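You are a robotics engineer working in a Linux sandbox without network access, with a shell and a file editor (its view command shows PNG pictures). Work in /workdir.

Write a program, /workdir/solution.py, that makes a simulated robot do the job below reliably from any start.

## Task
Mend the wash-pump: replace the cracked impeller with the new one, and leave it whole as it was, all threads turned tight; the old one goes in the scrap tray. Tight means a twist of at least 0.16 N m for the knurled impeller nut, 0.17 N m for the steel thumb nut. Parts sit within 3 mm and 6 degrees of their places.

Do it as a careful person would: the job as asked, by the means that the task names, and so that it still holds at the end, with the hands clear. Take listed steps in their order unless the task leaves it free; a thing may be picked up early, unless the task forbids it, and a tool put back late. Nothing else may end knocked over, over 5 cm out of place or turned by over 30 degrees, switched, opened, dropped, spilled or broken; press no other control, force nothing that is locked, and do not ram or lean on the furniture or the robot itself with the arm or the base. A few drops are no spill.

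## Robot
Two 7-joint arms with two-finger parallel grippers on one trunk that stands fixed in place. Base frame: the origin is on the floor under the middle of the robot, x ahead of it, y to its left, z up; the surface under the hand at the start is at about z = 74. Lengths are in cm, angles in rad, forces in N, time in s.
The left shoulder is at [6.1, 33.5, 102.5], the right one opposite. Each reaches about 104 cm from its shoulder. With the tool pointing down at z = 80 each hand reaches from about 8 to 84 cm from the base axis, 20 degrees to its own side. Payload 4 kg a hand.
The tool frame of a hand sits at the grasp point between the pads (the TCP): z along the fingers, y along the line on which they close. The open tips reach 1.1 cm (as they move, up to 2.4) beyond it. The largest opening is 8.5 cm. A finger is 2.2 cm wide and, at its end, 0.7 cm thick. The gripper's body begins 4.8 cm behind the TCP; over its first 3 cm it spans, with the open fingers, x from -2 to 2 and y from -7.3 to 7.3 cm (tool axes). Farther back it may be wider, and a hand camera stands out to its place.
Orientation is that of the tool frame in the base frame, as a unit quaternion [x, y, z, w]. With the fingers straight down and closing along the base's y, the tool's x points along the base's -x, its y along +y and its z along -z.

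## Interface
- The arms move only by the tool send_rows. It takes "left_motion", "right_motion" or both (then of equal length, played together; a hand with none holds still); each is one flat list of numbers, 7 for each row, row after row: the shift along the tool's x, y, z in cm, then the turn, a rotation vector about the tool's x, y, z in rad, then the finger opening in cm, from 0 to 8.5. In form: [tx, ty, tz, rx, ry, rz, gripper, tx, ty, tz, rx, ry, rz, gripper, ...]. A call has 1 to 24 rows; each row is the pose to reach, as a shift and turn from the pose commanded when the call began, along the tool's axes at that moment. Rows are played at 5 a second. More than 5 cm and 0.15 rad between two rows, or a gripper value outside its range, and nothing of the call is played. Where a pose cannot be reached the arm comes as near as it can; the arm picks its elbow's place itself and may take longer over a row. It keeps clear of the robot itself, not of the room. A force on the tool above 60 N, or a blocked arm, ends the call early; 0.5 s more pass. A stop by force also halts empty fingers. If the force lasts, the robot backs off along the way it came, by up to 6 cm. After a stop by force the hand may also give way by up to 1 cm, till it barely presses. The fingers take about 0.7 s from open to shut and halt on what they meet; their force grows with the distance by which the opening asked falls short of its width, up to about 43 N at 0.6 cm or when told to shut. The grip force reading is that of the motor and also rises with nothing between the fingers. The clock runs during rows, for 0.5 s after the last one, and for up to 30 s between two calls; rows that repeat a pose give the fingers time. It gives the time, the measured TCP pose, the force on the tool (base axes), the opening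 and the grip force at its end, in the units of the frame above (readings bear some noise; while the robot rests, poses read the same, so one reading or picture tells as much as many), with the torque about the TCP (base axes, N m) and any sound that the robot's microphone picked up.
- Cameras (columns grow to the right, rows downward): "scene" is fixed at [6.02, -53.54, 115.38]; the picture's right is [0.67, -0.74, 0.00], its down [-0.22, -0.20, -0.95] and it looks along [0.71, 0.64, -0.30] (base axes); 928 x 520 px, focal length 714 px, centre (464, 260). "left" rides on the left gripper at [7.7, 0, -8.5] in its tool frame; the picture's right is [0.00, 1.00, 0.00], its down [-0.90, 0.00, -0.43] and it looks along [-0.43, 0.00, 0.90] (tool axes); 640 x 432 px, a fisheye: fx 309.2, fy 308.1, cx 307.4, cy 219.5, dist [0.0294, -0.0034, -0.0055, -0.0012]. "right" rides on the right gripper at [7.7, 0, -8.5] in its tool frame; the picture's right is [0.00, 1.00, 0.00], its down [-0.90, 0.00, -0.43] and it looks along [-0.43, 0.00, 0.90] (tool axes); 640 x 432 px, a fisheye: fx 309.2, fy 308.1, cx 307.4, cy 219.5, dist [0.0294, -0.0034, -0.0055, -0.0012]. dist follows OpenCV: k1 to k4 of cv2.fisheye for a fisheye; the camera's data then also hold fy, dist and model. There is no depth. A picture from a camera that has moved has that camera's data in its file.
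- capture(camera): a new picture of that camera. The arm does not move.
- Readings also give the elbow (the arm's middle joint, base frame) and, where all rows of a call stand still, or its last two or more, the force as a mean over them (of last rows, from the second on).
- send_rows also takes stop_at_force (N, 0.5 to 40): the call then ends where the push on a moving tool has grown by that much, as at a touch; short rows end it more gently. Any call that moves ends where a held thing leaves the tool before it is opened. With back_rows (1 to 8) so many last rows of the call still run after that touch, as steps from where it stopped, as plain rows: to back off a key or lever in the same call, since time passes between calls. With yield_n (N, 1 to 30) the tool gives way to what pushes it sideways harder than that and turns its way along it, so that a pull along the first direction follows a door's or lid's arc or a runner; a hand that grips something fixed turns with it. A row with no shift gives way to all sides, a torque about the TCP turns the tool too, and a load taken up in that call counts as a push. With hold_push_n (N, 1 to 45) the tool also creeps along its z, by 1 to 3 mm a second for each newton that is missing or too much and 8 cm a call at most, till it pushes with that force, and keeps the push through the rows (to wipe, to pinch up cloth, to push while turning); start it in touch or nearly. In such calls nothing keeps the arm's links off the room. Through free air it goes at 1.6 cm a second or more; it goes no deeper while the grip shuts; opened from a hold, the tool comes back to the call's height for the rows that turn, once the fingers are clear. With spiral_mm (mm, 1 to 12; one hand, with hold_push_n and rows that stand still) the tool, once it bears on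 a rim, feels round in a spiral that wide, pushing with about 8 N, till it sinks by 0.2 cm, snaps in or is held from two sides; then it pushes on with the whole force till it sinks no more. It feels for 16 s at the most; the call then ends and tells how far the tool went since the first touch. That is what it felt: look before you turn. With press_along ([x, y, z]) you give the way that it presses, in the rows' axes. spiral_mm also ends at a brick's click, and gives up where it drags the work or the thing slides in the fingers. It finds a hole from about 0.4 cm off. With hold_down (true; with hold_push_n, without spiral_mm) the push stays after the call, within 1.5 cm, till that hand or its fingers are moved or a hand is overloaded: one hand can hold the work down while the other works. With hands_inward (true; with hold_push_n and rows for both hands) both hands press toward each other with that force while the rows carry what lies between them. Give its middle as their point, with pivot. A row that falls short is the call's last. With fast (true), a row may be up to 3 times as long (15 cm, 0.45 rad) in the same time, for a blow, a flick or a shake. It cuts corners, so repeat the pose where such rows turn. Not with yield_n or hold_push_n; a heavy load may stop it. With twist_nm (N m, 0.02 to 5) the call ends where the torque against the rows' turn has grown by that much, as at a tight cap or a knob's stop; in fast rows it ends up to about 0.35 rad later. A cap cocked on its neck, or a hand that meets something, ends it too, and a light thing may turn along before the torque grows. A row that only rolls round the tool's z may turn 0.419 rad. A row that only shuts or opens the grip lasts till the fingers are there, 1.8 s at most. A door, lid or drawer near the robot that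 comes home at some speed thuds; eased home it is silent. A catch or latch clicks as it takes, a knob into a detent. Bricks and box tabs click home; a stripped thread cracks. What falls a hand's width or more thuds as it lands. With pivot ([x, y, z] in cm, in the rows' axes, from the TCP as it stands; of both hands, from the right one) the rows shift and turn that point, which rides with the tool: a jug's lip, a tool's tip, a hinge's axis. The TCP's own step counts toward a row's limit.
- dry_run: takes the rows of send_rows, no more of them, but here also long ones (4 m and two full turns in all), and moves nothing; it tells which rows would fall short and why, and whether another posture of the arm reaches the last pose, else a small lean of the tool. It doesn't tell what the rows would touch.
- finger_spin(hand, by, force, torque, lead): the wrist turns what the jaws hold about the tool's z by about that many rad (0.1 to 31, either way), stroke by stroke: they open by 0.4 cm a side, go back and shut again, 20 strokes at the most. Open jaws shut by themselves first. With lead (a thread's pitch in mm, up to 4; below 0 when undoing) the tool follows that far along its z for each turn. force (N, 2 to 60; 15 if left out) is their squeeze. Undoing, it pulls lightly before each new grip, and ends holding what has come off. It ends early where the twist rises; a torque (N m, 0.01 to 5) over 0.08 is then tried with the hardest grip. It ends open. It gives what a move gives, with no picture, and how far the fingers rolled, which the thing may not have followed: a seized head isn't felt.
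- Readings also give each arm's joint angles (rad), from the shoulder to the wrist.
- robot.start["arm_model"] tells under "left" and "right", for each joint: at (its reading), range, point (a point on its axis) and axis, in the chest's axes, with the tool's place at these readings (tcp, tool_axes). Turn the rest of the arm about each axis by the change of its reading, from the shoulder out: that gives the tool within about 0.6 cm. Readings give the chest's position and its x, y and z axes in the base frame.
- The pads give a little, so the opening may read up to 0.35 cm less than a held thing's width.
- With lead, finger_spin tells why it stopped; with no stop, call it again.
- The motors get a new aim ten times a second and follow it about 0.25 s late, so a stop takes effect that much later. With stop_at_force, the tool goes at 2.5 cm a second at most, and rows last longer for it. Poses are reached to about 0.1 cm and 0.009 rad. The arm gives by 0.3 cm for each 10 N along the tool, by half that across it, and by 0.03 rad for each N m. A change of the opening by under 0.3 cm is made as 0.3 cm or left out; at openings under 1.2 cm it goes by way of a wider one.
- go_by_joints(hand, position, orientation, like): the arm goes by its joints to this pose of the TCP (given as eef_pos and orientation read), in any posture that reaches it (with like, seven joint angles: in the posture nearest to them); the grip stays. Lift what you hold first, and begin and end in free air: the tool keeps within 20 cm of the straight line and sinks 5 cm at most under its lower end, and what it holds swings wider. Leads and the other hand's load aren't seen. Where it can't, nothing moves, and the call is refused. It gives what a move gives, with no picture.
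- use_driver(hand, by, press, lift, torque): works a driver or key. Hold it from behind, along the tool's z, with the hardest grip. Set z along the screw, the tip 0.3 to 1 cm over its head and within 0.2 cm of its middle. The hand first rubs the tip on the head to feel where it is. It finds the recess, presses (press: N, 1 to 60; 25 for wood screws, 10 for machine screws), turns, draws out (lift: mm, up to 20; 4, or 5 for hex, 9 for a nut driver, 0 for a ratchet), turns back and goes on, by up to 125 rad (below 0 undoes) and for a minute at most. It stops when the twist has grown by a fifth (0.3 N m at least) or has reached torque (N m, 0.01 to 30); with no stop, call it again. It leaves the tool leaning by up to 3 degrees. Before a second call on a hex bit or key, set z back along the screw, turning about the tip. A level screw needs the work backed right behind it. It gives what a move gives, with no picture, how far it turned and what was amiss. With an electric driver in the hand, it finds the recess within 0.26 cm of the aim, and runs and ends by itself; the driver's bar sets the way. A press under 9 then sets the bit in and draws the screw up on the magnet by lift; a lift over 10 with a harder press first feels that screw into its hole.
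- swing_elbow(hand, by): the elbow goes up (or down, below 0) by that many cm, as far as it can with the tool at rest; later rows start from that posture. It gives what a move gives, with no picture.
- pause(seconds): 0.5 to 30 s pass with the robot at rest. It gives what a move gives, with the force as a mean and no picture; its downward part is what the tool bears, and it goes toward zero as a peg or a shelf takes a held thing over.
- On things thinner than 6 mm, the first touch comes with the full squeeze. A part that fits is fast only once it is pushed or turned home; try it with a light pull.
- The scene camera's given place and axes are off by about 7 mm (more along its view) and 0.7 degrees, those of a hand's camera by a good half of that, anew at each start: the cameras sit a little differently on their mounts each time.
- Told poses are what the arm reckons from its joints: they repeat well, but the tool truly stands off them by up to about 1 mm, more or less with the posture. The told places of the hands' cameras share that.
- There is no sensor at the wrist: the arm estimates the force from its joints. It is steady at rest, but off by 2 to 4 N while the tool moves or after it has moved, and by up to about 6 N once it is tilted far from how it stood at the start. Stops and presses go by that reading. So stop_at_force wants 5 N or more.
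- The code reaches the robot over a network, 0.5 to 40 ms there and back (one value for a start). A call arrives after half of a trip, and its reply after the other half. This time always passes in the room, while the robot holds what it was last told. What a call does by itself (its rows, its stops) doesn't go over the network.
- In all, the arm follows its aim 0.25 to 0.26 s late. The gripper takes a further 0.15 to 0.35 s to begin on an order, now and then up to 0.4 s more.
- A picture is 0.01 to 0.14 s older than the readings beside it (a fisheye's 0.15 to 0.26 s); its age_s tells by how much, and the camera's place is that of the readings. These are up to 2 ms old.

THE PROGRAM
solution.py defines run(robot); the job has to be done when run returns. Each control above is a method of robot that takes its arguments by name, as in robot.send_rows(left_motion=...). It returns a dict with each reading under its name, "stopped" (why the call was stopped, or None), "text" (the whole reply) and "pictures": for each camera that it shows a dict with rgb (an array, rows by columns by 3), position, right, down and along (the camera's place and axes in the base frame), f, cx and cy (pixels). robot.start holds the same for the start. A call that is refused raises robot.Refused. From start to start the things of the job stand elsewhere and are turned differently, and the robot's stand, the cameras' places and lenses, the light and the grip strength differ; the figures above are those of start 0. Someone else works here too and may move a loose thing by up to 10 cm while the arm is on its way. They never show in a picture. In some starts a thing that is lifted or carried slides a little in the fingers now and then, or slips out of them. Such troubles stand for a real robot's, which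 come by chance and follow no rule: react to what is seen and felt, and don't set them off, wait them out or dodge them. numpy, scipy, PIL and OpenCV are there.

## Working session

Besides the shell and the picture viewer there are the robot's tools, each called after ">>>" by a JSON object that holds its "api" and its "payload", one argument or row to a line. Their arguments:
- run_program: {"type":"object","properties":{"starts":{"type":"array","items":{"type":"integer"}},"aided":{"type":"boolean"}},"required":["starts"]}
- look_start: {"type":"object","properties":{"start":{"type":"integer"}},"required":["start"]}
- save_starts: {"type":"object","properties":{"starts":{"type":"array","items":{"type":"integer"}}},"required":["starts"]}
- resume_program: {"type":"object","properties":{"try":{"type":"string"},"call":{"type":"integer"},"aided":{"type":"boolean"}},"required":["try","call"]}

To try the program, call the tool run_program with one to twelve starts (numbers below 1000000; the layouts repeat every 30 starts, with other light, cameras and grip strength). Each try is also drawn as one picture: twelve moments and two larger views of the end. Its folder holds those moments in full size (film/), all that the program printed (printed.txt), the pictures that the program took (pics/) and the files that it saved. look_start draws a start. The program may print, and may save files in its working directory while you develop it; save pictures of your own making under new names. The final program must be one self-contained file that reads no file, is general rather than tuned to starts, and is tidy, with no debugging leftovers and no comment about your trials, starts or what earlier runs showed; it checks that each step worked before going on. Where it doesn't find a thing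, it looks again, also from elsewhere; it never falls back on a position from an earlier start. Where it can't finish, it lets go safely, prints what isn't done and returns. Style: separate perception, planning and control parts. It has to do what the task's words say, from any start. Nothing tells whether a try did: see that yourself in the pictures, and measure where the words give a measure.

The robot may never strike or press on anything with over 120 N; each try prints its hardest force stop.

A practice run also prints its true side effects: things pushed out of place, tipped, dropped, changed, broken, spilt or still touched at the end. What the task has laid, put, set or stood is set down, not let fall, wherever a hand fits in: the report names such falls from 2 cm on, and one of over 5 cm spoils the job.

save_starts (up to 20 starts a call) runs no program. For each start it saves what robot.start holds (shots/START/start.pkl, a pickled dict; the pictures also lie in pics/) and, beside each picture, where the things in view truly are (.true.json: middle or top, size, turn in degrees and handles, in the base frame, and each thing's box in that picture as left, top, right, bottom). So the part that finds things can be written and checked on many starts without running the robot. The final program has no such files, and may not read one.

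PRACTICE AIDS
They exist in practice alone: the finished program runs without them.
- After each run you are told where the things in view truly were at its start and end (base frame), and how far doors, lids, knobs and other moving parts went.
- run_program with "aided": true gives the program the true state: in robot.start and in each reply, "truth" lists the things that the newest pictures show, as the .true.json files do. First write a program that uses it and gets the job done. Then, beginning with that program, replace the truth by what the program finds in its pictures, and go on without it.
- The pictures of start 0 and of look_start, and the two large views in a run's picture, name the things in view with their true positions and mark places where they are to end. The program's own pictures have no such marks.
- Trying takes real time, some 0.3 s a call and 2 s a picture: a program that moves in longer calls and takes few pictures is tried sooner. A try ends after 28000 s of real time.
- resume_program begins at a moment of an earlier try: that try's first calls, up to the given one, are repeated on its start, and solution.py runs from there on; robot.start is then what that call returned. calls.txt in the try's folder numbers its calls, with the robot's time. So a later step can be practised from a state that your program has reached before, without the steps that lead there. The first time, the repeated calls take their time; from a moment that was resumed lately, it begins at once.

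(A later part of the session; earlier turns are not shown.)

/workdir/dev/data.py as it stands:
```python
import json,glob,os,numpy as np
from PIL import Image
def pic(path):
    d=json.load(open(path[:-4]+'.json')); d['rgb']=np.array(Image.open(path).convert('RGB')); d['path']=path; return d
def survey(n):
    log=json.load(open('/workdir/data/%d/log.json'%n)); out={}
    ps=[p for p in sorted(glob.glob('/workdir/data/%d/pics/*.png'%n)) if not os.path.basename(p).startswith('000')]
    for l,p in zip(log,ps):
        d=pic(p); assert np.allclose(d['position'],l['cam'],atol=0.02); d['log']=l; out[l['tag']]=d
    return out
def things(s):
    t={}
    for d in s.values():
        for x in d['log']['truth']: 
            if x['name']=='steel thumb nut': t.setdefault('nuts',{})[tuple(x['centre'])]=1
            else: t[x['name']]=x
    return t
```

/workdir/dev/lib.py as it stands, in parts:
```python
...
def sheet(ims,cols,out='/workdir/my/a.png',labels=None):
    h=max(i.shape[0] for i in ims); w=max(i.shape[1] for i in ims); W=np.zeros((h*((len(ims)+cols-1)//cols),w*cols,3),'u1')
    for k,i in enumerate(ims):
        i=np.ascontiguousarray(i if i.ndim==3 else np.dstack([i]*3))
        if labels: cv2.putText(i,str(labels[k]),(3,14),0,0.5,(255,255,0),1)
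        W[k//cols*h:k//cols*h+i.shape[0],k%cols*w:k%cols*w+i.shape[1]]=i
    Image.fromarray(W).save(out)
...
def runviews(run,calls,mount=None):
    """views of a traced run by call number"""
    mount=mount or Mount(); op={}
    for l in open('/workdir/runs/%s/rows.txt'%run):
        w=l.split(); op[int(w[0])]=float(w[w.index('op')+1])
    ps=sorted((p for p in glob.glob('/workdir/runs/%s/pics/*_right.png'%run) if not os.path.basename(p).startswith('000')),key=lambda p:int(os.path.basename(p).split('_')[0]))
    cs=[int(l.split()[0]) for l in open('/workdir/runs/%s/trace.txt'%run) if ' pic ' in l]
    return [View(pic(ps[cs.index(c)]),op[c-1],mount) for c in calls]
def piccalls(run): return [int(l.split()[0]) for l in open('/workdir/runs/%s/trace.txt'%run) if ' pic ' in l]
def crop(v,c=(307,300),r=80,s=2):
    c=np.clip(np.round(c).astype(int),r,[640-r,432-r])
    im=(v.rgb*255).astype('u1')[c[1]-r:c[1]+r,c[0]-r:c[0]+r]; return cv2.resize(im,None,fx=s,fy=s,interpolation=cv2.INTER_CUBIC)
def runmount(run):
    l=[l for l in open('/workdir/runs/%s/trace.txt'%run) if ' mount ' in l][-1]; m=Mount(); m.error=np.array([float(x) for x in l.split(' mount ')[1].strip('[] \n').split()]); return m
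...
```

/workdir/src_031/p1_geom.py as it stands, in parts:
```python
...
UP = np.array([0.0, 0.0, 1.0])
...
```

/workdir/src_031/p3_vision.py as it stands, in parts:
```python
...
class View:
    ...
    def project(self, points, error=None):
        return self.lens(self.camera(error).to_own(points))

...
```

```bash
cd /workdir; grep -v "  fit\|  pic" runs/034_start21/trace.txt | tail -90 | cut -c1-220
```

```text
 729 1270.3 sees_slide  -> False 
 729 1270.3 track_pump  -> True P[61.40 -4.56 74.00] -137.1/0.0 true [61.4, -4.6, 80.0] -46/0
 729 1270.3 fitting_stance thrust collar P[61.42 -4.62 86.70] -107.3/0.0 S(-4.75 0.00) -> S(-4.75 0.00) 
 734 1276.7 lower_onto 83.700 -> 0.019 p[61.37, -4.6, 86.24] F[-0.5, -1.0, 1.5] op 2.16 38.8 true [61.3, -4.7, 84.1] -159/180
 736 1278.5 back_off  -> None p[61.35, -4.64, 90.89] F[-0.9, -0.8, -0.4] op 3.32 0.0 true [61.3, -4.7, 84.1] -159/180
 738 1279.6 track_pump  -> True P[61.40 -4.56 74.00] -137.1/0.0 true [61.4, -4.6, 80.0] -46/0
 738 1279.6 seat_score thrust collar  -> 0.480 None lie 0 true [61.3, -4.7, 84.1] -159/180
 738 1279.6 == STEP 12 fit the knurled impeller nut (2095 s)
 742 1283.6 sees_standing knurled impeller nut -> True P[58.08 12.54 74.00] -137.1/0.0 lie 0 true [58.0, 12.5, 74.7] -152/180
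 742 1283.6 hover_over knurled impeller nut None -> S(-4.49 0.00) 
 746 1289.2 close_on knurled impeller nut P[58.08 12.54 74.00] -137.1/0.0 -> None p[58.08, 12.53, 76.63] F[-1.2, -1.1, 3.5] op 2.32 31.7 turns 3.00 true [58.1, 12.5, 74.7] -151/180
 747 1290.3 lift 0.900 -> None p[58.05, 12.54, 77.44] F[-0.4, -0.8, 0.2] op 2.32 31.3 turns 3.00 true [58.0, 12.5, 75.5] -151/180
 747 1290.3 fitting_stance knurled impeller nut P[58.05 12.57 74.85] -137.1/0.0 S(-4.48 0.00) -> S(-4.48 0.00) 
 750 1296.0 DROPPED knurled impeller nut r 5.9 z 8.6 true [60.4, 0.9, 82.3] -146/180
 752 1298.0 back_off  -> None p[60.43, 1.16, 89.77] F[-0.2, -0.4, -1.0] op 3.32 0.0 turns 6.00 true [60.4, 0.9, 82.3] -146/180
 764 1312.2   calibrate P[61.43 -4.57 74.00] -136.8/0.0 0.741
 764 1312.2 study_pump  -> None P[61.43 -4.57 74.00] -136.8/0.0 true [61.4, -4.6, 80.0] -46/0 mount [-0.216 0.215 -0.477 -0.002 -0.001 -0.005]
 764 1312.2 seat_score knurled impeller nut  -> 0.335 None lie 0 true [60.4, 0.9, 82.3] -146/180
 764 1312.2 seat_score knurled impeller nut  -> 0.335 None lie 0 true [60.4, 0.9, 82.3] -146/180
 764 1312.2 seat_score knurled impeller nut  -> 0.342 None lie 0 true [60.4, 0.9, 82.3] -146/180
 764 1312.2 seat_score knurled impeller nut  -> 0.303 None lie 0 true [60.4, 0.9, 82.3] -146/180
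 776 1326.2   found h1.3 -0.7 P[60.54 0.94 81.60] -136.8/0.0 0.625
 795 1363.6 search knurled impeller nut P[60.37 1.25 82.57] -137.2/0.3 -> None P[60.54 0.94 81.60] -136.8/0.0 lie 0 true [60.4, 0.9, 82.3] -146/180
 807 1391.3 check_round [60.38 1.23 85.16] -> None 
 807 1391.3 recover knurled impeller nut -> None 
 811 1395.6 sees_standing knurled impeller nut -> True P[60.51 0.86 81.60] -136.8/0.0 lie 0 true [60.4, 0.9, 82.3] -146/180
 811 1395.6 hover_over knurled impeller nut None -> S(-1.34 0.00) 
 818 1403.6 close_on knurled impeller nut P[60.51 0.86 81.60] -136.8/0.0 -> None p[60.49, 0.78, 84.21] F[-1.5, 0.2, 0.3] op 2.32 30.9 turns 0.00 true [60.4, 0.9, 82.3] -146/180
 819 1404.7 lift 0.900 -> None p[60.53, 0.85, 85.09] F[-0.1, -0.4, -0.5] op 2.32 30.3 turns 0.00 true [60.5, 1.0, 83.1] -146/180
 819 1404.7 fitting_stance knurled impeller nut P[60.52 0.92 82.47] -136.8/0.1 S(-1.34 0.00) -> S(-1.34 0.00) 
 824 1409.2 sees_slide  -> False 
 824 1409.2 track_pump  -> True P[61.42 -4.60 74.00] -136.9/0.0 true [61.4, -4.6, 80.0] -46/0
 824 1409.2 fitting_stance knurled impeller nut P[61.40 -4.59 86.69] -136.8/0.3 S(-1.34 0.00) -> S(-1.34 0.00) 
 830 1415.3 lower_onto 85.250 -> -0.614 p[61.41, -4.69, 87.26] F[-0.4, -1.3, 1.8] op 2.32 30.7 turns 6.00 true [61.3, -4.6, 85.3] -146/180
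 831 1419.5 turn_nut 1 -> True p[61.47, -4.56, 87.28] F[-0.6, 1.4, 1.5] op 2.32 30.7 turns 5.39 true [61.4, -4.7, 85.3] -6/179
 837 1430.1 ! close_on knurled impeller nut P[61.42 -4.60 85.17] -136.9/0.0 None Mishap('stopped in row 1 (right hand): the held thing left the tool; the commanded pose is now the measured one')
 839 1432.4 back_off  -> None p[61.37, -4.52, 92.74] F[0.8, -0.3, 0.6] op 3.4 0.1 turns 5.39 true [61.4, -4.7, 85.1] -7/180
 851 1446.5   calibrate P[61.44 -4.57 74.00] -137.1/0.0 0.744
 851 1446.5 study_pump  -> None P[61.44 -4.57 74.00] -137.1/0.0 true [61.4, -4.6, 80.0] -46/0 mount [-0.229 0.166 -0.507 -0.004 -0.001 0.002]
 851 1446.5 seat_score knurled impeller nut  -> 0.000 None lie 0 true [61.4, -4.7, 85.1] -7/180
 851 1446.5 seat_score knurled impeller nut  -> 0.000 None lie 0 true [61.4, -4.7, 85.1] -7/180
 851 1446.5 seat_score knurled impeller nut  -> 0.564 None lie 0 true [61.4, -4.7, 85.1] -7/180
 881 1491.0 search knurled impeller nut P[61.43 -4.51 85.63] -136.5/0.8 -> None None lie 0 true [61.4, -4.7, 85.1] -7/180
 893 1518.6 check_round [61.40 -4.51 88.22] -> None 
 893 1518.6 recover knurled impeller nut -> None 
 896 1521.3 track_pump  -> True P[61.43 -4.64 74.00] -137.2/0.0 true [61.4, -4.6, 80.0] -46/0
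 896 1521.3 hover_at_seat knurled impeller nut  -> S(0.23 0.00) 
 902 1529.1 close_on knurled impeller nut P[61.43 -4.64 84.88] -137.2/0.0 None -> None p[61.43, -4.62, 87.38] F[-0.8, 0.7, 1.0] op 2.4 40.0 turns 3.00 true [61.4, -4.6, 85.1] -7/180
 903 1534.5 turn_nut 1 -> True p[61.38, -4.62, 87.39] F[0.5, -0.3, 4.0] op 2.4 39.2 turns 2.14 true [61.4, -4.7, 85.1] 44/180
 906 1542.0 close_on knurled impeller nut P[61.43 -4.64 84.77] -137.2/0.0 None -> None p[61.39, -4.68, 87.34] F[0.2, -0.1, 0.6] op 2.32 31.3 turns 2.14 true [61.4, -4.7, 85.2] 44/180
 907 1547.2 turn_nut 1 -> True p[61.4, -4.62, 87.31] F[-0.6, -0.5, 2.9] op 2.32 31.0 turns 1.28 true [61.4, -4.7, 85.2] 97/180
 910 1556.2 close_on knurled impeller nut P[61.43 -4.64 84.66] -137.2/0.0 None -> None p[61.33, -4.59, 87.24] F[-0.4, -0.6, 0.0] op 2.36 39.7 turns 1.28 true [61.3, -4.6, 85.2] 97/180
 911 1561.6 turn_nut 1 -> True p[61.37, -4.56, 87.23] F[-0.1, -0.6, 2.8] op 2.36 39.2 turns 0.42 true [61.4, -4.5, 85.1] 147/180
 918 1573.1 close_on knurled impeller nut P[61.43 -4.64 84.55] -137.2/0.0 None -> None p[61.46, -4.58, 87.17] F[-0.5, -1.3, 0.2] op 2.36 39.6 turns 0.42 true [61.4, -4.6, 85.2] 147/180
 919 1578.4 turn_nut 1 -> True p[61.44, -4.57, 87.19] F[-0.7, -0.2, 4.5] op 2.36 39.7 turns -0.44 true [61.4, -4.7, 85.1] -162/180
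 922 1585.8 close_on knurled impeller nut P[61.43 -4.64 84.50] -137.2/0.0 1.200 -> None p[61.42, -4.64, 87.07] F[0.5, -0.5, 1.5] op 2.32 41.1 turns -0.44 true [61.4, -4.6, 85.2] -163/180
 923 1591.1 turn_nut 1 -> True p[61.41, -4.65, 87.07] F[0.1, -0.4, 1.9] op 2.32 40.7 turns -1.30 true [61.4, -4.7, 85.1] -113/180
 930 1601.7 close_on knurled impeller nut P[61.43 -4.64 84.50] -137.2/0.0 1.200 -> None p[61.42, -4.59, 87.03] F[-0.1, -2.1, 0.3] op 2.4 40.8 turns -1.30 true [61.4, -4.6, 85.2] -113/180
 931 1607.0 turn_nut 1 -> True p[61.42, -4.63, 87.03] F[-0.3, -0.9, 2.7] op 2.4 41.6 turns -2.16 true [61.4, -4.7, 85.1] -62/180
 953 1627.7 close_on knurled impeller nut P[61.43 -4.64 84.50] -137.2/0.0 1.200 -> None p[61.45, -4.64, 87.05] F[-0.7, 0.3, -0.2] op 2.36 41.1 turns -2.16 true [61.4, -4.6, 85.2] -61/180
 967 1638.2 measure_twist knurled impeller nut -> 0.013 p[61.45, -4.66, 87.06] F[-0.1, -0.8, 0.0] op 3.36 0.0 turns -2.16 true [61.4, -4.6, 85.1] -136/180
 970 1643.9 close_on knurled impeller nut P[61.43 -4.64 84.50] -137.2/0.0 1.200 -> None p[61.43, -4.66, 87.03] F[1.5, -0.4, 1.1] op 2.32 40.4 turns -2.16 true [61.4, -4.6, 85.1] -136/180
 971 1649.3 turn_nut 1 -> True p[61.44, -4.64, 87.04] F[-1.1, -0.2, 2.5] op 2.32 41.0 turns -3.02 true [61.4, -4.7, 85.1] -83/180
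 993 1669.8 close_on knurled impeller nut P[61.43 -4.64 84.50] -137.2/0.0 1.200 -> None p[61.39, -4.65, 87.1] F[0.4, 0.1, 0.9] op 2.36 41.4 turns -3.02 true [61.3, -4.6, 85.2] -83/180
1007 1680.5 measure_twist knurled impeller nut -> 0.026 p[61.43, -4.69, 87.11] F[0.3, -0.7, -1.2] op 3.36 0.1 turns -3.02 true [61.4, -4.7, 85.1] -158/180
1010 1686.4 close_on knurled impeller nut P[61.43 -4.64 84.50] -137.2/0.0 1.200 -> None p[61.42, -4.62, 87.08] F[-0.7, -0.8, 0.5] op 2.36 40.8 turns -3.02 true [61.4, -4.6, 85.2] -158/180
1011 1691.7 turn_nut 1 -> True p[61.4, -4.65, 87.11] F[0.6, -0.9, 3.3] op 2.36 40.9 turns -3.88 true [61.3, -4.7, 85.1] -108/180
1032 1711.7 close_on knurled impeller nut P[61.43 -4.64 84.50] -137.2/0.0 1.200 -> None p[61.41, -4.66, 87.05] F[-1.2, 0.5, -0.3] op 2.28 40.6 turns -3.88 true [61.4, -4.7, 85.2] -107/180
1046 1722.4 measure_twist knurled impeller nut -> -0.007 p[61.42, -4.69, 87.05] F[0.6, -0.2, 0.3] op 3.4 0.0 turns -3.88 true [61.4, -4.7, 85.1] 178/180
1053 1731.1 close_on knurled impeller nut P[61.43 -4.64 84.50] -137.2/0.0 1.200 -> None p[61.47, -4.61, 87.06] F[0.1, -1.0, -0.2] op 2.4 40.9 turns -3.88 true [61.4, -4.6, 85.1] 178/180
1054 1736.4 turn_nut 1 -> True p[61.46, -4.54, 87.03] F[-0.1, 0.8, 1.5] op 2.4 41.2 turns -4.74 true [61.4, -4.6, 85.2] -130/179
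1075 1756.2 close_on knurled impeller nut P[61.43 -4.64 84.50] -137.2/0.0 1.200 -> None p[61.44, -4.63, 87.01] F[-0.4, 0.8, 0.9] op 2.4 40.8 turns -4.74 true [61.4, -4.7, 85.2] -130/180
1089 1767.0 measure_twist knurled impeller nut -> 0.023 p[61.48, -4.65, 87.04] F[-0.9, 0.1, 0.5] op 3.36 0.2 turns -4.74 true [61.4, -4.6, 85.1] 156/180
1092 1772.9 close_on knurled impeller nut P[61.43 -4.64 84.50] -137.2/0.0 1.200 -> None p[61.46, -4.65, 87.01] F[-0.9, -1.0, -0.6] op 2.28 41.0 turns -4.74 true [61.4, -4.6, 85.2] 156/180
1093 1778.2 turn_nut 1 -> True p[61.45, -4.61, 87.04] F[-0.1, -1.0, 3.0] op 2.28 40.5 turns -5.60 true [61.4, -4.7, 85.1] -154/180
1113 1797.2 close_on knurled impeller nut P[61.43 -4.64 84.50] -137.2/0.0 1.200 -> None p[61.39, -4.64, 87.04] F[1.1, 0.1, -0.4] op 2.36 40.3 turns -5.60 true [61.4, -4.7, 85.2] -154/180
1127 1807.9 measure_twist knurled impeller nut -> 0.025 p[61.42, -4.67, 87.06] F[0.5, -0.9, 0.8] op 3.36 0.1 turns -5.60 true [61.4, -4.7, 85.1] 132/180
1134 1816.6 close_on knurled impeller nut P[61.43 -4.64 84.50] -137.2/0.0 1.200 -> None p[61.44, -4.57, 87.04] F[0.6, 0.3, 1.0] op 2.36 41.0 turns -5.60 true [61.4, -4.5, 85.2] 132/180
1135 1821.9 turn_nut 1 -> True p[61.46, -4.6, 87.06] F[-1.7, -1.6, 2.4] op 2.36 40.8 turns -6.45 true [61.4, -4.6, 85.2] -178/180
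1157 1842.2 close_on knurled impeller nut P[61.43 -4.64 84.50] -137.2/0.0 1.200 -> None p[61.42, -4.61, 87.03] F[0.2, 0.1, 1.0] op 2.28 40.3 turns -6.45 true [61.4, -4.6, 85.2] -179/180
1171 1852.8 measure_twist knurled impeller nut -> 0.068 p[61.43, -4.62, 87.04] F[0.0, 0.3, -0.1] op 3.4 0.1 turns -6.45 true [61.4, -4.6, 85.1] 107/180
1176 1860.3 close_on knurled impeller nut P[61.43 -4.64 84.50] -137.2/0.0 1.200 -> None p[61.42, -4.66, 87.06] F[0.4, -0.5, 0.6] op 2.4 41.1 turns -6.45 true [61.4, -4.6, 85.1] 107/180
1177 1865.5 turn_nut 1 -> True p[61.45, -4.62, 87.08] F[-3.0, -1.6, 2.2] op 2.4 41.2 turns -7.32 true [61.4, -4.6, 85.2] 157/180
1199 1886.1 close_on knurled impeller nut P[61.43 -4.64 84.50] -137.2/0.0 1.200 -> None p[61.45, -4.62, 87.03] F[-1.2, 1.1, 1.2] op 2.36 40.7 turns -7.32 true [61.4, -4.6, 85.1] 156/180
1213 1896.8 measure_twist knurled impeller nut -> -0.029 p[61.49, -4.7, 87.03] F[0.7, -0.6, 1.3] op 3.36 0.0 turns -7.32 true [61.4, -4.6, 85.1] 81/180
1220 1905.7 close_on knurled impeller nut P[61.43 -4.64 84.50] -137.2/0.0 1.200 -> None p[61.44, -4.67, 87.01] F[0.3, 0.3, 0.3] op 2.36 41.1 turns -7.32 true [61.3, -4.7, 85.2] 77/180
1221 1911.0 turn_nut 1 -> True p[61.42, -4.59, 87.03] F[-1.3, 0.5, 3.3] op 2.36 40.8 turns -8.17 true [61.4, -4.7, 85.1] 128/180
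1241 1929.9 close_on knurled impeller nut P[61.43 -4.64 84.50] -137.2/0.0 1.200 -> None p[61.39, -4.6, 87.04] F[0.1, -0.8, 0.9] op 2.4 40.8 turns -8.17 true [61.3, -4.7, 85.1] 128/180
1255 1940.4 measure_twist knurled impeller nut -> 0.009 p[61.42, -4.6, 87.08] F[1.7, -0.9, 0.7] op 3.36 0.0 turns -8.17 true [61.3, -4.6, 85.1] 54/180
1259 1948.5 == END (2997 s)
```

```bash
cd /workdir; for d in runs/02[0-9]_* runs/03[0-4]_*; do grep -H "Trying again" $d/printed.txt | grep -v "probe drop" | grep "left the tool\|not in the fingers\|slid" | sed 's/runs\///; s/\/printed.txt:Trying again//' | cut -c1-110; done | uniq -c | head -60; ls runs | cut -c1-3 | uniq -c | tr '\n' ' '
```

```text
      1 023_start13 (thumb nut 3: it is not in the fingers).
      1 023_start15 (thumb nut 2: stopped in row 5 (right hand): the held thing left the tool; the commanded pose is n
      1 023_start15 (thumb nut 2: stopped in row 10 (right hand): the held thing left the tool; the commanded pose is 
      1 023_start19 (cracked impeller: it is not in the fingers).
      1 023_start19 (thumb nut 1: it has slid in the fingers).
      1 027_start50 (thumb nut 1: it is not in the fingers).
      1 027_start52 (thumb nut 3: stopped in row 5 (right hand): the held thing left the tool; the commanded pose is n
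      1 027_start54 (thumb nut 3: it has slid in the fingers).
      1 031_start11 (thrust collar: it is not in the fingers).
      5 031_start4 (knurled impeller nut: it is not in the fingers).
      1 031_start5 (cracked impeller: it is not in the fingers).
      1 034_start14 (diffuser ring: it is not in the fingers).
      5 034_start14 (knurled impeller nut: it is not in the fingers).
      1 034_start15 (thrust collar: it is not in the fingers).
      1 034_start15 (diffuser ring: stopped in row 6 (right hand): the held thing left the tool; the commanded pose is
      1 034_start21 (knurled impeller nut: stopped in row 1 (right hand): the held thing left the tool; the commanded 
      1 034_start5 (cracked impeller: it is not in the fingers).
      1 034_start5 (diffuser ring: stopped in row 1 (right hand): the held thing left the tool; the commanded pose is 
      1 003       1 004       2 005       6 006       1 007       1 008       1 009      12 010      12 011       6 012       3 013       2 014       4 015       4 016      12 017       1 018       1 019       1 021       1 022      12 023       1 024       1 025       1 026      12 027       1 028       1 029       1 030      12 031       1 032       1 033      12 034 grep: runs/029_start38/printed.txt: No such file or directory
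```

```bash
cd /workdir; cat dev/lib.py | head -80; cat dev/q_slip.py; cat dev/build.sh; cat dev/st.py | head -40
```

```text
import sys,glob,time,math
sys.path.insert(0,'/workdir/dev')
from data import *
import cv2
for f in sorted(glob.glob('/workdir/src/p[0-5]*.py')): exec(compile(open(f).read(),f,'exec'))
def overlay(view,items,scale=3,crop=None,mask=True,rad=None):
    im=(view.rgb*255).astype('u1').copy()
    if mask: im[view.clear<0.5]=(im[view.clear<0.5]*0.6+[0,0,80]).astype('u1')
    im=cv2.resize(im,None,fx=scale,fy=scale,interpolation=cv2.INTER_CUBIC); allp=[]
    for shape,pose in items:
        m=Match(view,shape,pose,2); w=m.weights(1.8); allp+=list(m.pixels)
        for p,x in zip(m.pixels,w):
            cv2.circle(im,tuple(int(round(c)) for c in (p+0.5)*scale-0.5),1,(0,255,0) if x>0.4 else (255,0,255),-1)
    if rad and allp:
        a=np.array(allp); c=((a.min(0)+a.max(0))/2).astype(int); c=np.clip(c,rad,[640-rad,432-rad]); crop=(c[0]-rad,c[1]-rad,c[0]+rad,c[1]+rad)
    if crop: im=im[crop[1]*scale:crop[3]*scale,crop[0]*scale:crop[2]*scale]
    return im
def sheet(ims,cols,out='/workdir/my/a.png',labels=None):
    h=max(i.shape[0] for i in ims); w=max(i.shape[1] for i in ims); W=np.zeros((h*((len(ims)+cols-1)//cols),w*cols,3),'u1')
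    for k,i in enumerate(ims):
        i=np.ascontiguousarray(i if i.ndim==3 else np.dstack([i]*3))
        if labels: cv2.putText(i,str(labels[k]),(3,14),0,0.5,(255,255,0),1)
        W[k//cols*h:k//cols*h+i.shape[0],k%cols*w:k%cols*w+i.shape[1]]=i
    Image.fromarray(W).save(out)
def true_pump(s):
    t=things(s); n=np.array(list(t['nuts']))[:3]; c=n.mean(0); z=np.cross(n[1]-n[0],n[2]-n[0]); z/=np.linalg.norm(z)*np.sign(z[2])
    x=c-n[0]; x-=z*(x@z); x/=np.linalg.norm(x)
    want=heading(math.radians(t['pump cover']['yaw']+270))
    x=max([(c-k)/np.linalg.norm(c-k) for k in n],key=lambda v:v@want); x-=z*(x@z); x/=np.linalg.norm(x)
    return Pose(c-10.9*z,np.array([x,np.cross(z,x),z]).T)
class Frozen:
    """keeps sample counts the same while sizes are varied"""
    def __init__(s): s.rec=[]; s.play=None
    def __call__(s,x,*a):
        if s.play is None: s.rec.append(_round(x)); return s.rec[-1]
        return s.play.pop(0)
_round=round
def bundle(build,G,keys,sets,reaches,sig=0.3,verbose=True):
    """sets: list of dict(views,pose,freedom,cal)"""
    global round
    for reach in reaches:
        fr=Frozen(); round=fr; base=build(G); var=[]
        for k in keys:
            fr.play=list(fr.rec); var.append(build({**G,k:G[k]+1e-3}))
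        round=_round
        K=len(keys); N=np.eye(K)/sig**2; b=np.zeros(K); back=[]
        for S in sets:
            m=S['views'][0].mount; spread=np.concatenate([S['freedom'],Mount.SPREAD*S['cal']]); free=np.flatnonzero(spread); F=len(free)
            A=np.zeros((F+K,F+K)); r=np.zeros(F+K); A[:F,:F]=np.diag(1/spread[free]**2); r[:F]=-np.concatenate([np.zeros(6),m.error])[free]/spread[free]**2
            for v in S['views']:
                pose=S['pose']; eye=pose.to_own(v.camera().origin); M=Match(v,base,pose,reach)
                if not len(M.points): continue
                o=base.outline(eye); idx=np.flatnonzero(~base.hidden(o,eye)); idx=idx[v.shows(v.project(pose.to_world(o[idx]))[None])[0]]
                J=[M.shift(pose.nudged(p[:6]),m.error+p[6:])*1e3 for p in np.eye(12)[free]*1e-3]
                for sh in var:
                    d=sh.outline(eye)[idx]-o[idx]; d[np.abs(d).max(1)>0.01]=0
                    J.append(((v.project(pose.to_world(o[idx]+d))-M.pixels)*M.normals).sum(1)*1e3)
                J=np.array(J); W=J*M.weights(0.6*reach); A+=W@J.T; r+=W@M.offsets
            Ai=np.linalg.inv(A[:F,:F]); N+=A[F:,F:]-A[F:,:F]@Ai@A[:F,F:]; b+=r[F:]-A[F:,:F]@Ai@r[:F]; back.append((Ai,A[:F,F:],r[:F],free))
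        dg=np.linalg.solve(N,b) if K else np.zeros(0)
        for k,d in zip(keys,dg): G[k]+=d
        for S,(Ai,B,r,free) in zip(sets,back):
            st=np.zeros(12); st[free]=Ai@(r-B@dg); S['pose']=S['pose'].nudged(st[:6]); m=S['views'][0].mount; m.error=m.error+st[6:]
    if verbose: print({k:_round(float(G[k]),3) for k in keys})
FLAT=[n for n in range(30) if n not in (0,3,6,7,8,18,19,20,22,27,29)]
def runviews(run,calls,mount=None):
    """views of a traced run by call number"""
    mount=mount or Mount(); op={}
    for l in open('/workdir/runs/%s/rows.txt'%run):
        w=l.split(); op[int(w[0])]=float(w[w.index('op')+1])
    ps=sorted((p for p in glob.glob('/workdir/runs/%s/pics/*_right.png'%run) if not os.path.basename(p).startswith('000')),key=lambda p:int(os.path.basename(p).split('_')[0]))
    cs=[int(l.split()[0]) for l in open('/workdir/runs/%s/trace.txt'%run) if ' pic ' in l]
    return [View(pic(ps[cs.index(c)]),op[c-1],mount) for c in calls]
def piccalls(run): return [int(l.split()[0]) for l in open('/workdir/runs/%s/trace.txt'%run) if ' pic ' in l]
def crop(v,c=(307,300),r=80,s=2):
    c=np.clip(np.round(c).astype(int),r,[640-r,432-r])
    im=(v.rgb*255).astype('u1')[c[1]-r:c[1]+r,c[0]-r:c[0]+r]; return cv2.resize(im,None,fx=s,fy=s,interpolation=cv2.INTER_CUBIC)
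def runmount(run):
    l=[l for l in open('/workdir/runs/%s/trace.txt'%run) if ' mount ' in l][-1]; m=Mount(); m.error=np.array([float(x) for x in l.split(' mount ')[1].strip('[] \n').split()]); return m
def resviews(run,calls,mount=None):
import random
_follow = Arm.follow; _bring = Hand.bring
def _slip_bring(self, foot, stance):
    arm, point = self.arm, foot - stance.axes @ self.grip.origin
    rng = _S.setdefault('rng', random.Random(int(1000 * abs(self.bench.tray.origin[0])) + _CONF.get('seed', 0)))
    key = (self.part.name, _S.get('step'))
    chance = _CONF['chance'].get(self.part.kind.name, _CONF['chance'].get('else', 0))
    if flat_distance(arm.position, point) > 5.0 and key not in _S.setdefault('dropped', set()):
        _S['dropped'].add(key)
        if rng.random() < chance:
            way = self.bench.carry_way(self.part.kind, self.grip, (arm.position, point), (arm.stance, stance))
            high = [k for k, p in enumerate(way) if p.carrying(self.grip).origin[2] > TABLE + 5]
            k = rng.choice(high) + 1
            arm.follow(way[:k]); load = self.load
            asked = arm.asked_opening
            arm.grip(self.part.kind.width + 1.0); arm.grip(asked)
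            own = self.bench.pump.to_own(load.origin)
            log('DROPPED', self.part.name, 'r %.1f z %.1f' % (math.hypot(*own[:2]), own[2]), _true(self.part, arm.position))
            raise Mishap('probe drop')
    return _bring(self, foot, stance)
Hand.bring = _slip_bring
_p2 = Mechanic.persist
def _persist2(m, action, part):
    _S['step'] = m._index
    return _p2(m, action, part)
Mechanic.persist = _persist2
#!/bin/sh
# build.sh            final program
# build.sh '{json}'   traced program with that configuration
cd /workdir
if [ -z "$1" ]; then cat src/p*.py > solution.py; else cat src/p*.py dev/trace.py | sed "s|@CONF@|$1|" > solution.py; fi
python3 -m py_compile solution.py && (python3 -m pyflakes solution.py 2>/dev/null | head); wc -l solution.py
import pickle
def load_bench(path):
    d=pickle.load(open(path,'rb')); b=Bench(); U=lambda p: None if p is None else Pose(*p)
    b.pump=U(d['pump']); b.tray=U(d['tray']); b.table=TableMap.__new__(TableMap); vars(b.table).update(d['table'])
    for p,(fitted,turns,pose,berth) in zip(b.parts,d['parts']):
        p.fitted,p.turns,p.pose=fitted,turns,U(pose)
        if berth is not None: b.berths[p]=berth
    return b
def draw(b,extra=(),paths=(),s=3):
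    im=np.zeros(GRID.shape[:2]+(3,),'u1'); im[b.table.to_edge>0]=(150,110,60); im[b.table.to_clutter==0]=(220,220,220); im[~cells_near(SHOULDER,PART_REACH)]//=2
    im=cv2.resize(im,None,fx=s,fy=s,interpolation=cv2.INTER_NEAREST)
    P=lambda p:(int((p[1]-GRID[0,0,1])/CELL*s),int((p[0]-GRID[0,0,0])/CELL*s))
    cv2.polylines(im,[np.array([P(b.pump.to_world([*c,0])) for c in PLATE_CORNERS])],True,(255,255,0)); cv2.circle(im,P(b.pump.origin),int(7.2/CELL*s),(255,255,0))
    for n in b.thumb_nuts: cv2.circle(im,P(b.seat_of(n).origin),3,(255,255,0),-1)
    cv2.polylines(im,[np.array([P(b.tray.to_world([x,y,0])) for x,y in ((6,5),(6,-5),(-6,-5),(-6,5))])],True,(255,0,0))
    for p in b.parts:
        if p.pose is not None: cv2.circle(im,P(p.pose.origin),int(p.kind.radius/CELL*s),(255,255,255))
        elif p in b.berths: cv2.circle(im,P(b.berths[p]),int(p.kind.radius/CELL*s),(0,255,255))
    for e in extra: cv2.circle(im,P(e),4,(0,255,0),-1)
    for w in paths:
        for q in w: cv2.circle(im,P(q),2,(int(np.clip((q[2]-76)*20,0,255)),255-int(np.clip((q[2]-76)*20,0,255)),255),-1)
    return np.ascontiguousarray(im[::-1,::-1][int(12/CELL*s):-int(10/CELL*s),int(20/CELL*s):-int(14/CELL*s)])
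```

```bash
cd /workdir; grep -h "lower_onto 8[45]\.[0-9]" runs/027_*/trace.txt | grep turns | awk '{print $4, $6}' | sort | awk '{a[substr($1,1,4)]=a[substr($1,1,4)]" "$2} END{for(k in a) print k, a[k]}' | cut -c1-400; grep -v "  fit\|  pic\|seat_score\|calibrate\|study_pump" runs/034_start4/trace.txt | awk '$1>=455' | cut -c1-200 | head -70
```

```text
85.2  -0.011 -0.022 -0.026 -0.033 -0.125 0.002 0.002 0.007 0.009 0.010 0.027 0.073
84.8  -0.002 -0.003 -0.008 -0.008 -0.010 -0.012 -0.013 -0.015 -0.015 -0.017 -0.019 -0.019 -0.020 -0.020 -0.021 -0.022 -0.023 -0.026 -0.027 -0.033 -0.033 -0.039 -0.047 -0.053 -0.063 -0.079 -0.135 0.000 0.008 0.010 0.017 0.053 0.076 0.110 0.147 0.184
 460  861.8 close_on thrust collar P[67.04 -19.15 83.70] 146.9/0.0 -> None p[66.99, -19.16, 86.13] F[-0.5, -2.2, 0.5] op 2.07 25.2 
 461  864.3 lift 2.880 -> None p[67.02, -19.2, 89.07] F[-0.8, -0.7, -1.5] op 2.07 25.7 
 464  869.0 DROPPED thrust collar r 7.9 z 8.2 
 464  869.0 ! put_down thrust collar [57.20 -11.20 74.00] Mishap('probe drop')
 466  871.0 back_off  -> None p[60.8, -14.18, 89.19] F[0.2, -1.8, -1.3] op 3.31 0.1 
 491  899.4   found h0.8 -0.7 P[61.95 -12.82 74.00] 156.2/0.0 0.768
 491  899.4   found h2.2 -0.2 P[61.78 -12.66 74.00] -42.7/0.0 0.579
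 491  899.4   found h2.2 -0.2 P[72.62 -31.88 74.00] -58.2/0.0 0.563
 491  899.4 search thrust collar P[60.93 -14.17 82.14] 156.2/0.2 -> None P[61.95 -12.82 74.00] 156.2/0.0 lie 0 
 503  916.1 check_round [60.88 -14.15 84.55] -> None 
 503  916.1 recover thrust collar -> None 
 508  925.3 sees_standing thrust collar -> True P[62.00 -12.91 74.00] 156.2/0.0 lie 0 
 508  925.3 hover_over thrust collar [57.20 -11.20 74.00] -> S(-0.94 0.00 shy) 
 513  931.2 back_off  -> None p[61.6, -12.35, 81.44] F[-0.3, -0.8, -1.4] op 3.31 0.1 
 526  946.1 check_round [61.66 -12.28 77.09] -> None 
 526  946.1 recover thrust collar -> None 
 531  955.1 sees_standing thrust collar -> True P[62.01 -12.89 74.00] 156.2/0.0 lie 0 
 531  955.1 hover_over thrust collar [57.20 -11.20 74.00] -> S(-0.94 0.00 shy) 
 534  959.6 back_off  -> None p[61.55, -12.32, 81.33] F[1.2, -1.6, -0.1] op 3.36 0.2 
 547  974.6 check_round [61.69 -12.28 77.10] -> None 
 547  974.6 recover thrust collar -> None 
 547  974.6 == STEP 9 put the cracked impeller in the scrap tray (1714 s)
 550  977.3 track_pump  -> True P[67.04 -19.11 74.00] 147.0/0.0 
 550  977.3 hover_at_seat cracked impeller  -> S(-4.76 0.00) 
 552  981.4 close_on cracked impeller P[67.04 -19.11 81.90] 147.0/0.0 -> None p[67.03, -19.11, 85.47] F[-1.2, -0.4, 0.4] op 1.73 37.0 
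 553  985.0 lift 4.680 -> None p[67.07, -19.08, 90.14] F[0.0, -1.4, -0.8] op 1.73 36.8 
 553  985.0 scrap_stance P[0.00 0.00 3.55] 120.0/179.9 -4.766 -> [73.04 6.41 74.40] S(-2.60 0.20) 
 557  993.7 track_tray  -> True P[74.40 7.08 74.00] 93.2/0.0
 558  998.3 lower_onto 74.400 -> -0.081 p[72.43, 6.12, 78.23] F[0.1, -1.4, 1.9] op 1.68 36.8 
 560 1000.4 back_off  -> None p[72.33, 6.11, 82.82] F[0.0, -2.2, 0.5] op 2.88 0.0 
 562 1001.4 sees_in_tray cracked impeller -> True 
 562 1001.4 == STEP 10 fit the new impeller (1754 s)
 568 1008.6 sees_standing new impeller -> True P[62.68 -41.83 74.00] 147.1/0.0 lie 0 
 568 1008.6 hover_over new impeller None -> S(-2.67 0.00) 
 573 1015.0 close_on new impeller P[62.68 -41.83 74.00] 147.1/0.0 -> None p[62.66, -41.81, 77.61] F[0.4, -1.3, 1.0] op 1.79 37.8 
 574 1016.1 lift 0.900 -> None p[62.59, -41.83, 78.53] F[-0.4, -0.6, -1.1] op 1.79 37.6 
 574 1016.1 fitting_stance new impeller P[62.60 -41.82 74.92] 147.1/0.0 S(-2.67 0.00) -> S(-2.67 0.00) 
 577 1021.9 DROPPED new impeller r 8.6 z 8.2 
 579 1024.1 back_off  -> None p[65.63, -27.53, 90.41] F[-0.1, -1.6, -1.2] op 2.97 0.0 
 603 1054.2   found h1.8 -0.6 P[65.55 -30.04 74.00] 147.0/0.0 0.859
 603 1054.2 search new impeller P[65.68 -27.56 82.23] 147.0/0.3 -> None P[65.55 -30.04 74.00] 147.0/0.0 lie 1 
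 615 1068.4 check_round [65.68 -27.57 85.84] -> None 
 615 1068.4 recover new impeller -> None 
 619 1072.0 sees_standing new impeller -> True P[65.56 -30.00 74.00] 147.0/0.0 lie 1 
 619 1072.0 hover_over new impeller None -> S(-4.50 0.00 shy) 
 624 1078.2 back_off  -> None p[65.63, -30.61, 82.47] F[-1.1, -0.7, -1.2] op 5.59 0.0 
 637 1094.5 check_round [65.74 -30.69 77.97] -> None 
 637 1094.5 recover new impeller -> None 
 642 1105.1 sees_standing new impeller -> True P[65.57 -30.06 74.00] 147.0/0.0 lie 1 
 642 1105.1 hover_over new impeller None -> S(-5.29 0.60) 
 650 1113.9 close_on new impeller P[65.57 -30.06 74.00] 147.0/0.0 -> None p[65.2, -30.64, 76.9] F[-1.0, -0.5, 0.2] op 4.23 42.1 
 651 1115.0 lift 0.900 -> None p[65.25, -30.6, 77.81] F[-0.4, -0.7, -1.8] op 4.23 42.6 
 651 1115.0 tipping_place new impeller -> [64.80 -4.00 74.00] S(-3.28 1.32) 
 658 1134.3 back_off  -> None p[64.8, -4.06, 81.82] F[1.2, -2.0, 1.4] op 5.59 0.1 
 672 1155.1   found h1.8 -0.7 P[64.13 -3.59 74.00] 0.0/0.0 0.794
 672 1155.1 search new impeller P[64.80 -4.00 74.00] 0.0/0.0 -> None P[64.13 -3.59 74.00] 0.0/0.0 lie 0 
 672 1155.1 tip_over new impeller -> None 
 676 1160.9 sees_standing new impeller -> True P[64.16 -3.65 74.00] 0.0/0.0 lie 0 
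 676 1160.9 hover_over new impeller None -> S(-1.31 0.00) 
 684 1169.3 close_on new impeller P[64.16 -3.65 74.00] 0.0/0.0 -> None p[64.11, -3.7, 77.65] F[0.0, -0.6, -0.8] op 1.68 35.8 
 685 1170.4 lift 0.900 -> None p[64.18, -3.67, 78.53] F[0.0, -0.8, -2.0] op 1.68 35.6 
 685 1170.4 fitting_stance new impeller P[64.19 -3.63 74.89] -0.0/0.2 S(-1.31 0.01) -> S(-1.31 0.00) 
 693 1180.9 sees_slide  -> False 
 693 1180.9 track_pump  -> True P[67.04 -19.15 74.00] 147.2/0.0 
 693 1180.9 fitting_stance new impeller P[67.08 -19.14 86.70] 0.0/0.3 S(-1.31 0.01) -> S(-1.31 0.00) 
 695 1186.2 lower_onto 81.900 -> 0.010 p[67.12, -19.2, 85.56] F[-1.8, -2.9, 1.7] op 1.68 35.5 
 697 1188.4 back_off  -> None p[67.05, -19.16, 90.15] F[0.3, -0.9, -0.8] op 2.88 0.0 
 699 1189.4 track_pump  -> True P[67.03 -19.16 74.00] 147.2/0.0 
 699 1189.4 == STEP 11 fit the thrust collar (1970 s)
 703 1192.8 sees_standing thrust collar -> True P[62.02 -12.91 74.00] 156.2/0.0 lie 0 
```

```bash
cd /workdir; cat > dev/t_kn.py <<'E'
exec(open('/workdir/dev/lib.py').read())
ims=[];lab=[]
for run,pat in (('034_start21','sees_standing knurled'),('034_start2','sees_standing knurled'),('034_start21','sees_standing thrust')):
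    m=runmount(run); pcs=piccalls(run)
    for l in open('/workdir/runs/%s/trace.txt'%run):
        if pat in l:
            c=int(l.split()[0]); c=max(p for p in pcs if p<=c)
            v=runviews(run,[c],m)[0]
            p=np.array([float(x) for x in l.split('P[')[1].split(']')[0].split()])
            px=v.project((p+UP*0.8)[None])[0]
            ims.append(crop(v,px,40,3)); lab.append(l.split()[-1])
sheet(ims,6,labels=lab)
E
python3 dev/t_kn.py
```

```text
(no output)
```

View /workdir/my/a.png

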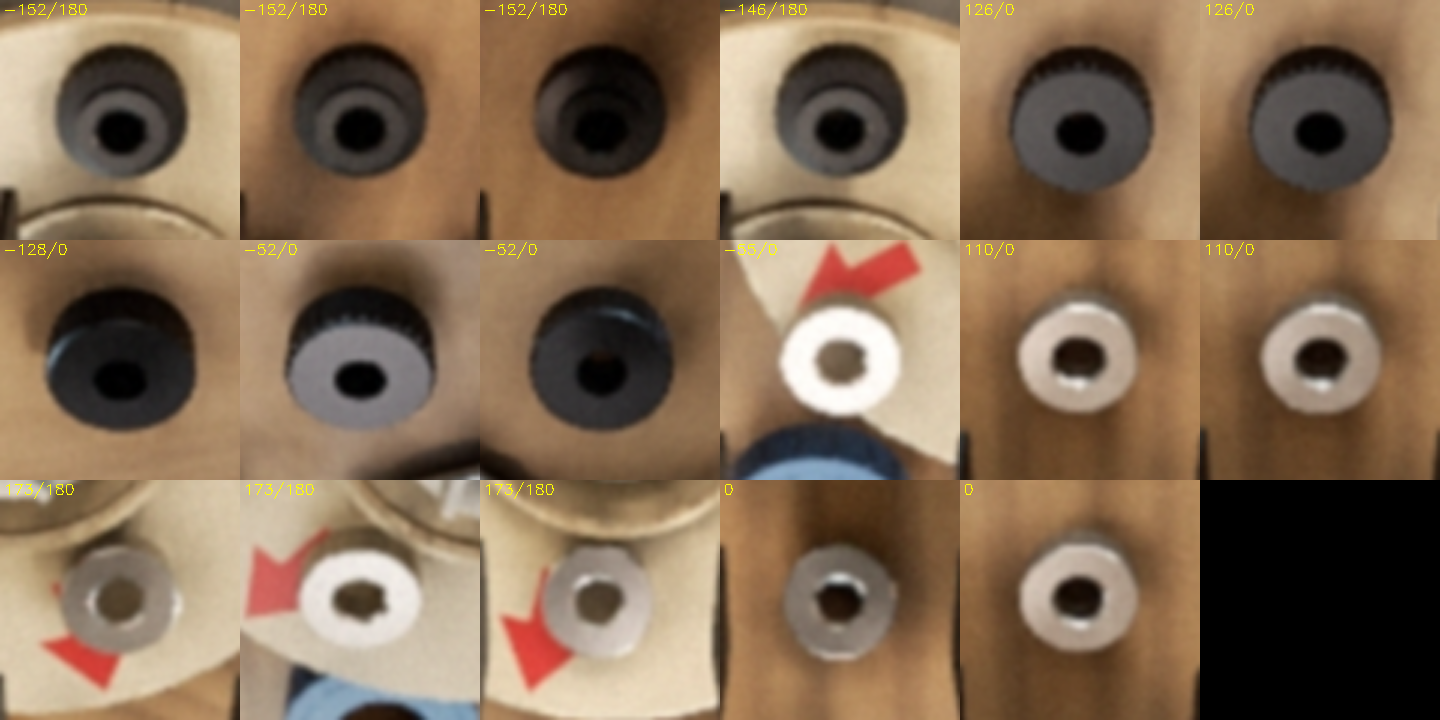

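```bash
cd /workdir; awk '$1>=503 && $1<=536' runs/034_start4/rows.txt | cut -c1-170 | grep -v pause; grep -v "  fit\|  pic\|seat_score\|calibrate\|study_pump" runs/034_start4/trace.txt | awk '$1>=700' | grep "hover_over\|standing" | cut -c1-200
```

```text
504 920.9 send_rows 20 [-1.36 -0.33 3.67 -0.00 0.00 -2.76 3.30]  p [61.42, -12.86, 91.18] F [-0.5, -1.0, 0.6] M [0.1, 0.06, 0.11] op 3.31 0.1 q [0.04,0.87,-0.70,1.13,0.54
505 923.2 send_rows 8 [0.60 -0.18 1.45 0.00 0.00 -1.11 3.30]  p [61.49, -12.23, 89.69] F [-0.8, -2.1, 0.7] M [0.26, 0.03, 0.02] op 3.31 0.0 q [-0.03,0.97,-0.92,1.12,0.73,
506 924.3 send_rows 3 [-0.09 0.05 8.27 -0.00 -0.01 -0.00 3.30]  p [61.56, -12.25, 81.46] F [-0.5, -0.8, 0.2] M [0.12, 0.04, 0.07] op 3.31 0.0 q [-0.03,1.07,-0.88,1.22,0.8
509 926.0 send_rows 1 [-0.08 -0.02 0.00 -0.00 0.00 0.00 3.30]  p [61.64, -12.31, 81.46] F [-1.1, -0.8, -0.4] M [-0.03, -0.02, -0.04] op 3.31 0.0 q [-0.03,1.07,-0.88,1.22,
510 926.7 send_rows 1 [0.00 -0.07 0.02 0.00 0.00 -0.00 3.30]  p [61.54, -12.38, 81.46] F [-0.9, -1.1, 0.0] M [0.12, 0.02, 0.01] op 3.31 0.1 q [-0.04,1.07,-0.89,1.22,0.81,
511 929.6 send_rows 12 [-0.01 0.07 4.64 0.00 0.00 0.00 3.30] 10.0 p [61.66, -12.28, 77.09] F [-0.3, -0.9, 6.0] M [0.14, 0.03, 0.1] op 3.31 0.6 q [-0.03,1.12,-0.84,1.25,0.
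512 930.3 send_rows 1 [0.00 0.00 0.00 0.00 0.00 0.00 3.30]  p [61.64, -12.3, 77.1] F [-0.6, -0.8, 6.0] M [0.13, 0.06, 0.13] op 3.31 0.2 q [-0.03,1.12,-0.84,1.25,0.84,1.12
513 931.2 send_rows 2 [0.00 0.03 -4.60 0.00 -0.00 0.00 3.30]  p [61.6, -12.35, 81.44] F [-0.3, -0.8, -1.4] M [0.04, -0.01, 0.03] op 3.31 0.1 q [-0.03,1.06,-0.87,1.22,0.80
514 932.3 send_rows 3 [0.01 0.01 -8.29 0.00 -0.00 0.00 3.30]  p [61.6, -12.37, 89.71] F [0.8, -1.8, 0.4] M [0.2, 0.21, -0.04] op 3.31 0.0 q [-0.03,0.97,-0.93,1.13,0.74,1.
515 933.8 send_rows 5 [0.04 0.11 -7.29 0.00 -0.00 -0.65 8.50]  p [61.71, -12.22, 97.03] F [0.4, -1.4, -0.9] M [0.13, 0.16, -0.03] op 8.51 0.1 q [-0.03,0.94,-1.06,0.98,0.7
518 937.6 send_rows 11 [0.04 -0.04 0.65 0.00 -0.00 1.50 8.50]  p [61.67, -12.24, 96.27] F [0.0, -0.7, 0.3] M [0.04, 0.04, 0.12] op 8.51 0.1 q [0.04,0.87,-0.78,0.99,0.57,1
521 941.3 send_rows 11 [-0.00 -0.06 0.72 -0.00 0.00 1.50 8.50]  p [61.58, -12.27, 95.62] F [-1.7, -0.9, 2.0] M [0.01, -0.21, 0.01] op 8.51 0.0 q [0.16,0.79,-0.45,1.02,0.3
524 945.1 send_rows 11 [0.08 -0.00 0.71 0.00 -0.00 1.50 8.50]  p [61.68, -12.28, 94.94] F [-0.5, -1.1, 0.6] M [0.12, 0.03, 0.13] op 8.51 0.1 q [0.30,0.76,-0.11,1.05,0.08,
527 950.9 send_rows 20 [0.04 0.06 3.72 0.00 -0.00 -2.74 3.30]  p [61.62, -12.36, 91.23] F [0.3, -2.8, 0.8] M [0.27, 0.19, -0.02] op 3.36 0.0 q [0.04,0.89,-0.73,1.11,0.57,
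528 953.0 send_rows 8 [-0.00 -0.04 1.50 0.00 0.00 -1.10 3.30]  p [61.54, -12.35, 89.6] F [-0.1, -0.9, 0.6] M [0.04, 0.13, 0.11] op 3.36 0.1 q [-0.04,0.98,-0.95,1.13,0.76,
529 954.1 send_rows 3 [-0.04 0.04 8.18 -0.00 -0.00 0.00 3.30]  p [61.65, -12.26, 81.47] F [-0.2, -0.8, 1.4] M [0.01, 0.02, 0.05] op 3.36 0.1 q [-0.04,1.08,-0.91,1.21,0.83
532 958.0 send_rows 12 [-0.01 -0.05 4.70 0.00 0.00 0.00 3.30] 10.0 p [61.69, -12.28, 77.1] F [-1.9, -2.1, 7.0] M [0.23, -0.27, -0.09] op 3.36 0.4 q [-0.03,1.13,-0.87,1.25
533 958.7 send_rows 1 [0.00 0.00 0.00 0.00 0.00 0.00 3.30]  p [61.69, -12.28, 77.1] F [-2.0, -2.0, 6.7] M [0.23, -0.26, -0.09] op 3.36 0.7 q [-0.03,1.13,-0.87,1.25,0.87,1
534 959.6 send_rows 2 [0.00 0.02 -4.60 0.00 -0.00 0.00 3.30]  p [61.55, -12.32, 81.33] F [1.2, -1.6, -0.1] M [0.19, 0.29, 0.02] op 3.36 0.2 q [-0.04,1.07,-0.89,1.22,0.82,
535 960.9 send_rows 3 [0.04 -0.00 -8.40 -0.00 -0.00 0.00 3.30]  p [61.62, -12.29, 89.87] F [-0.3, -1.8, -0.9] M [0.3, 0.07, -0.04] op 3.36 0.1 q [-0.04,0.98,-0.96,1.12,0.
536 962.4 send_rows 5 [-0.03 0.08 -7.13 0.00 -0.00 -0.66 8.50]  p [61.68, -12.36, 96.93] F [-1.4, -0.3, 1.1] M [0.07, -0.23, -0.01] op 8.51 0.1 q [-0.04,0.96,-1.11,0.98,0
 703 1192.8 sees_standing thrust collar -> True P[62.02 -12.91 74.00] 156.2/0.0 lie 0 
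 703 1192.8 hover_over thrust collar None -> S(-0.94 0.00 shy) 
 726 1222.5 sees_standing thrust collar -> True P[62.02 -12.92 74.00] 156.2/0.0 lie 0 
 726 1222.5 hover_over thrust collar None -> S(-0.94 0.00 shy) 
 747 1251.0 sees_standing thrust collar -> True P[61.98 -12.88 74.00] 156.2/0.0 lie 0 
 747 1251.0 hover_over thrust collar None -> S(-0.94 0.00 shy) 
 768 1279.5 sees_standing thrust collar -> True P[62.01 -12.90 74.00] 156.2/0.0 lie 0 
 768 1279.5 hover_over thrust collar None -> S(-0.94 0.00 shy) 
 789 1308.2 sees_standing thrust collar -> True P[62.02 -12.90 74.00] 156.2/0.0 lie 0 
 789 1308.2 hover_over thrust collar None -> S(-0.94 0.00 shy) 
 814 1339.3 sees_standing thrust collar -> True P[61.99 -12.90 74.00] 156.2/0.0 lie 0 
 814 1339.3 hover_over thrust collar None -> S(-0.94 0.00 shy) 
```

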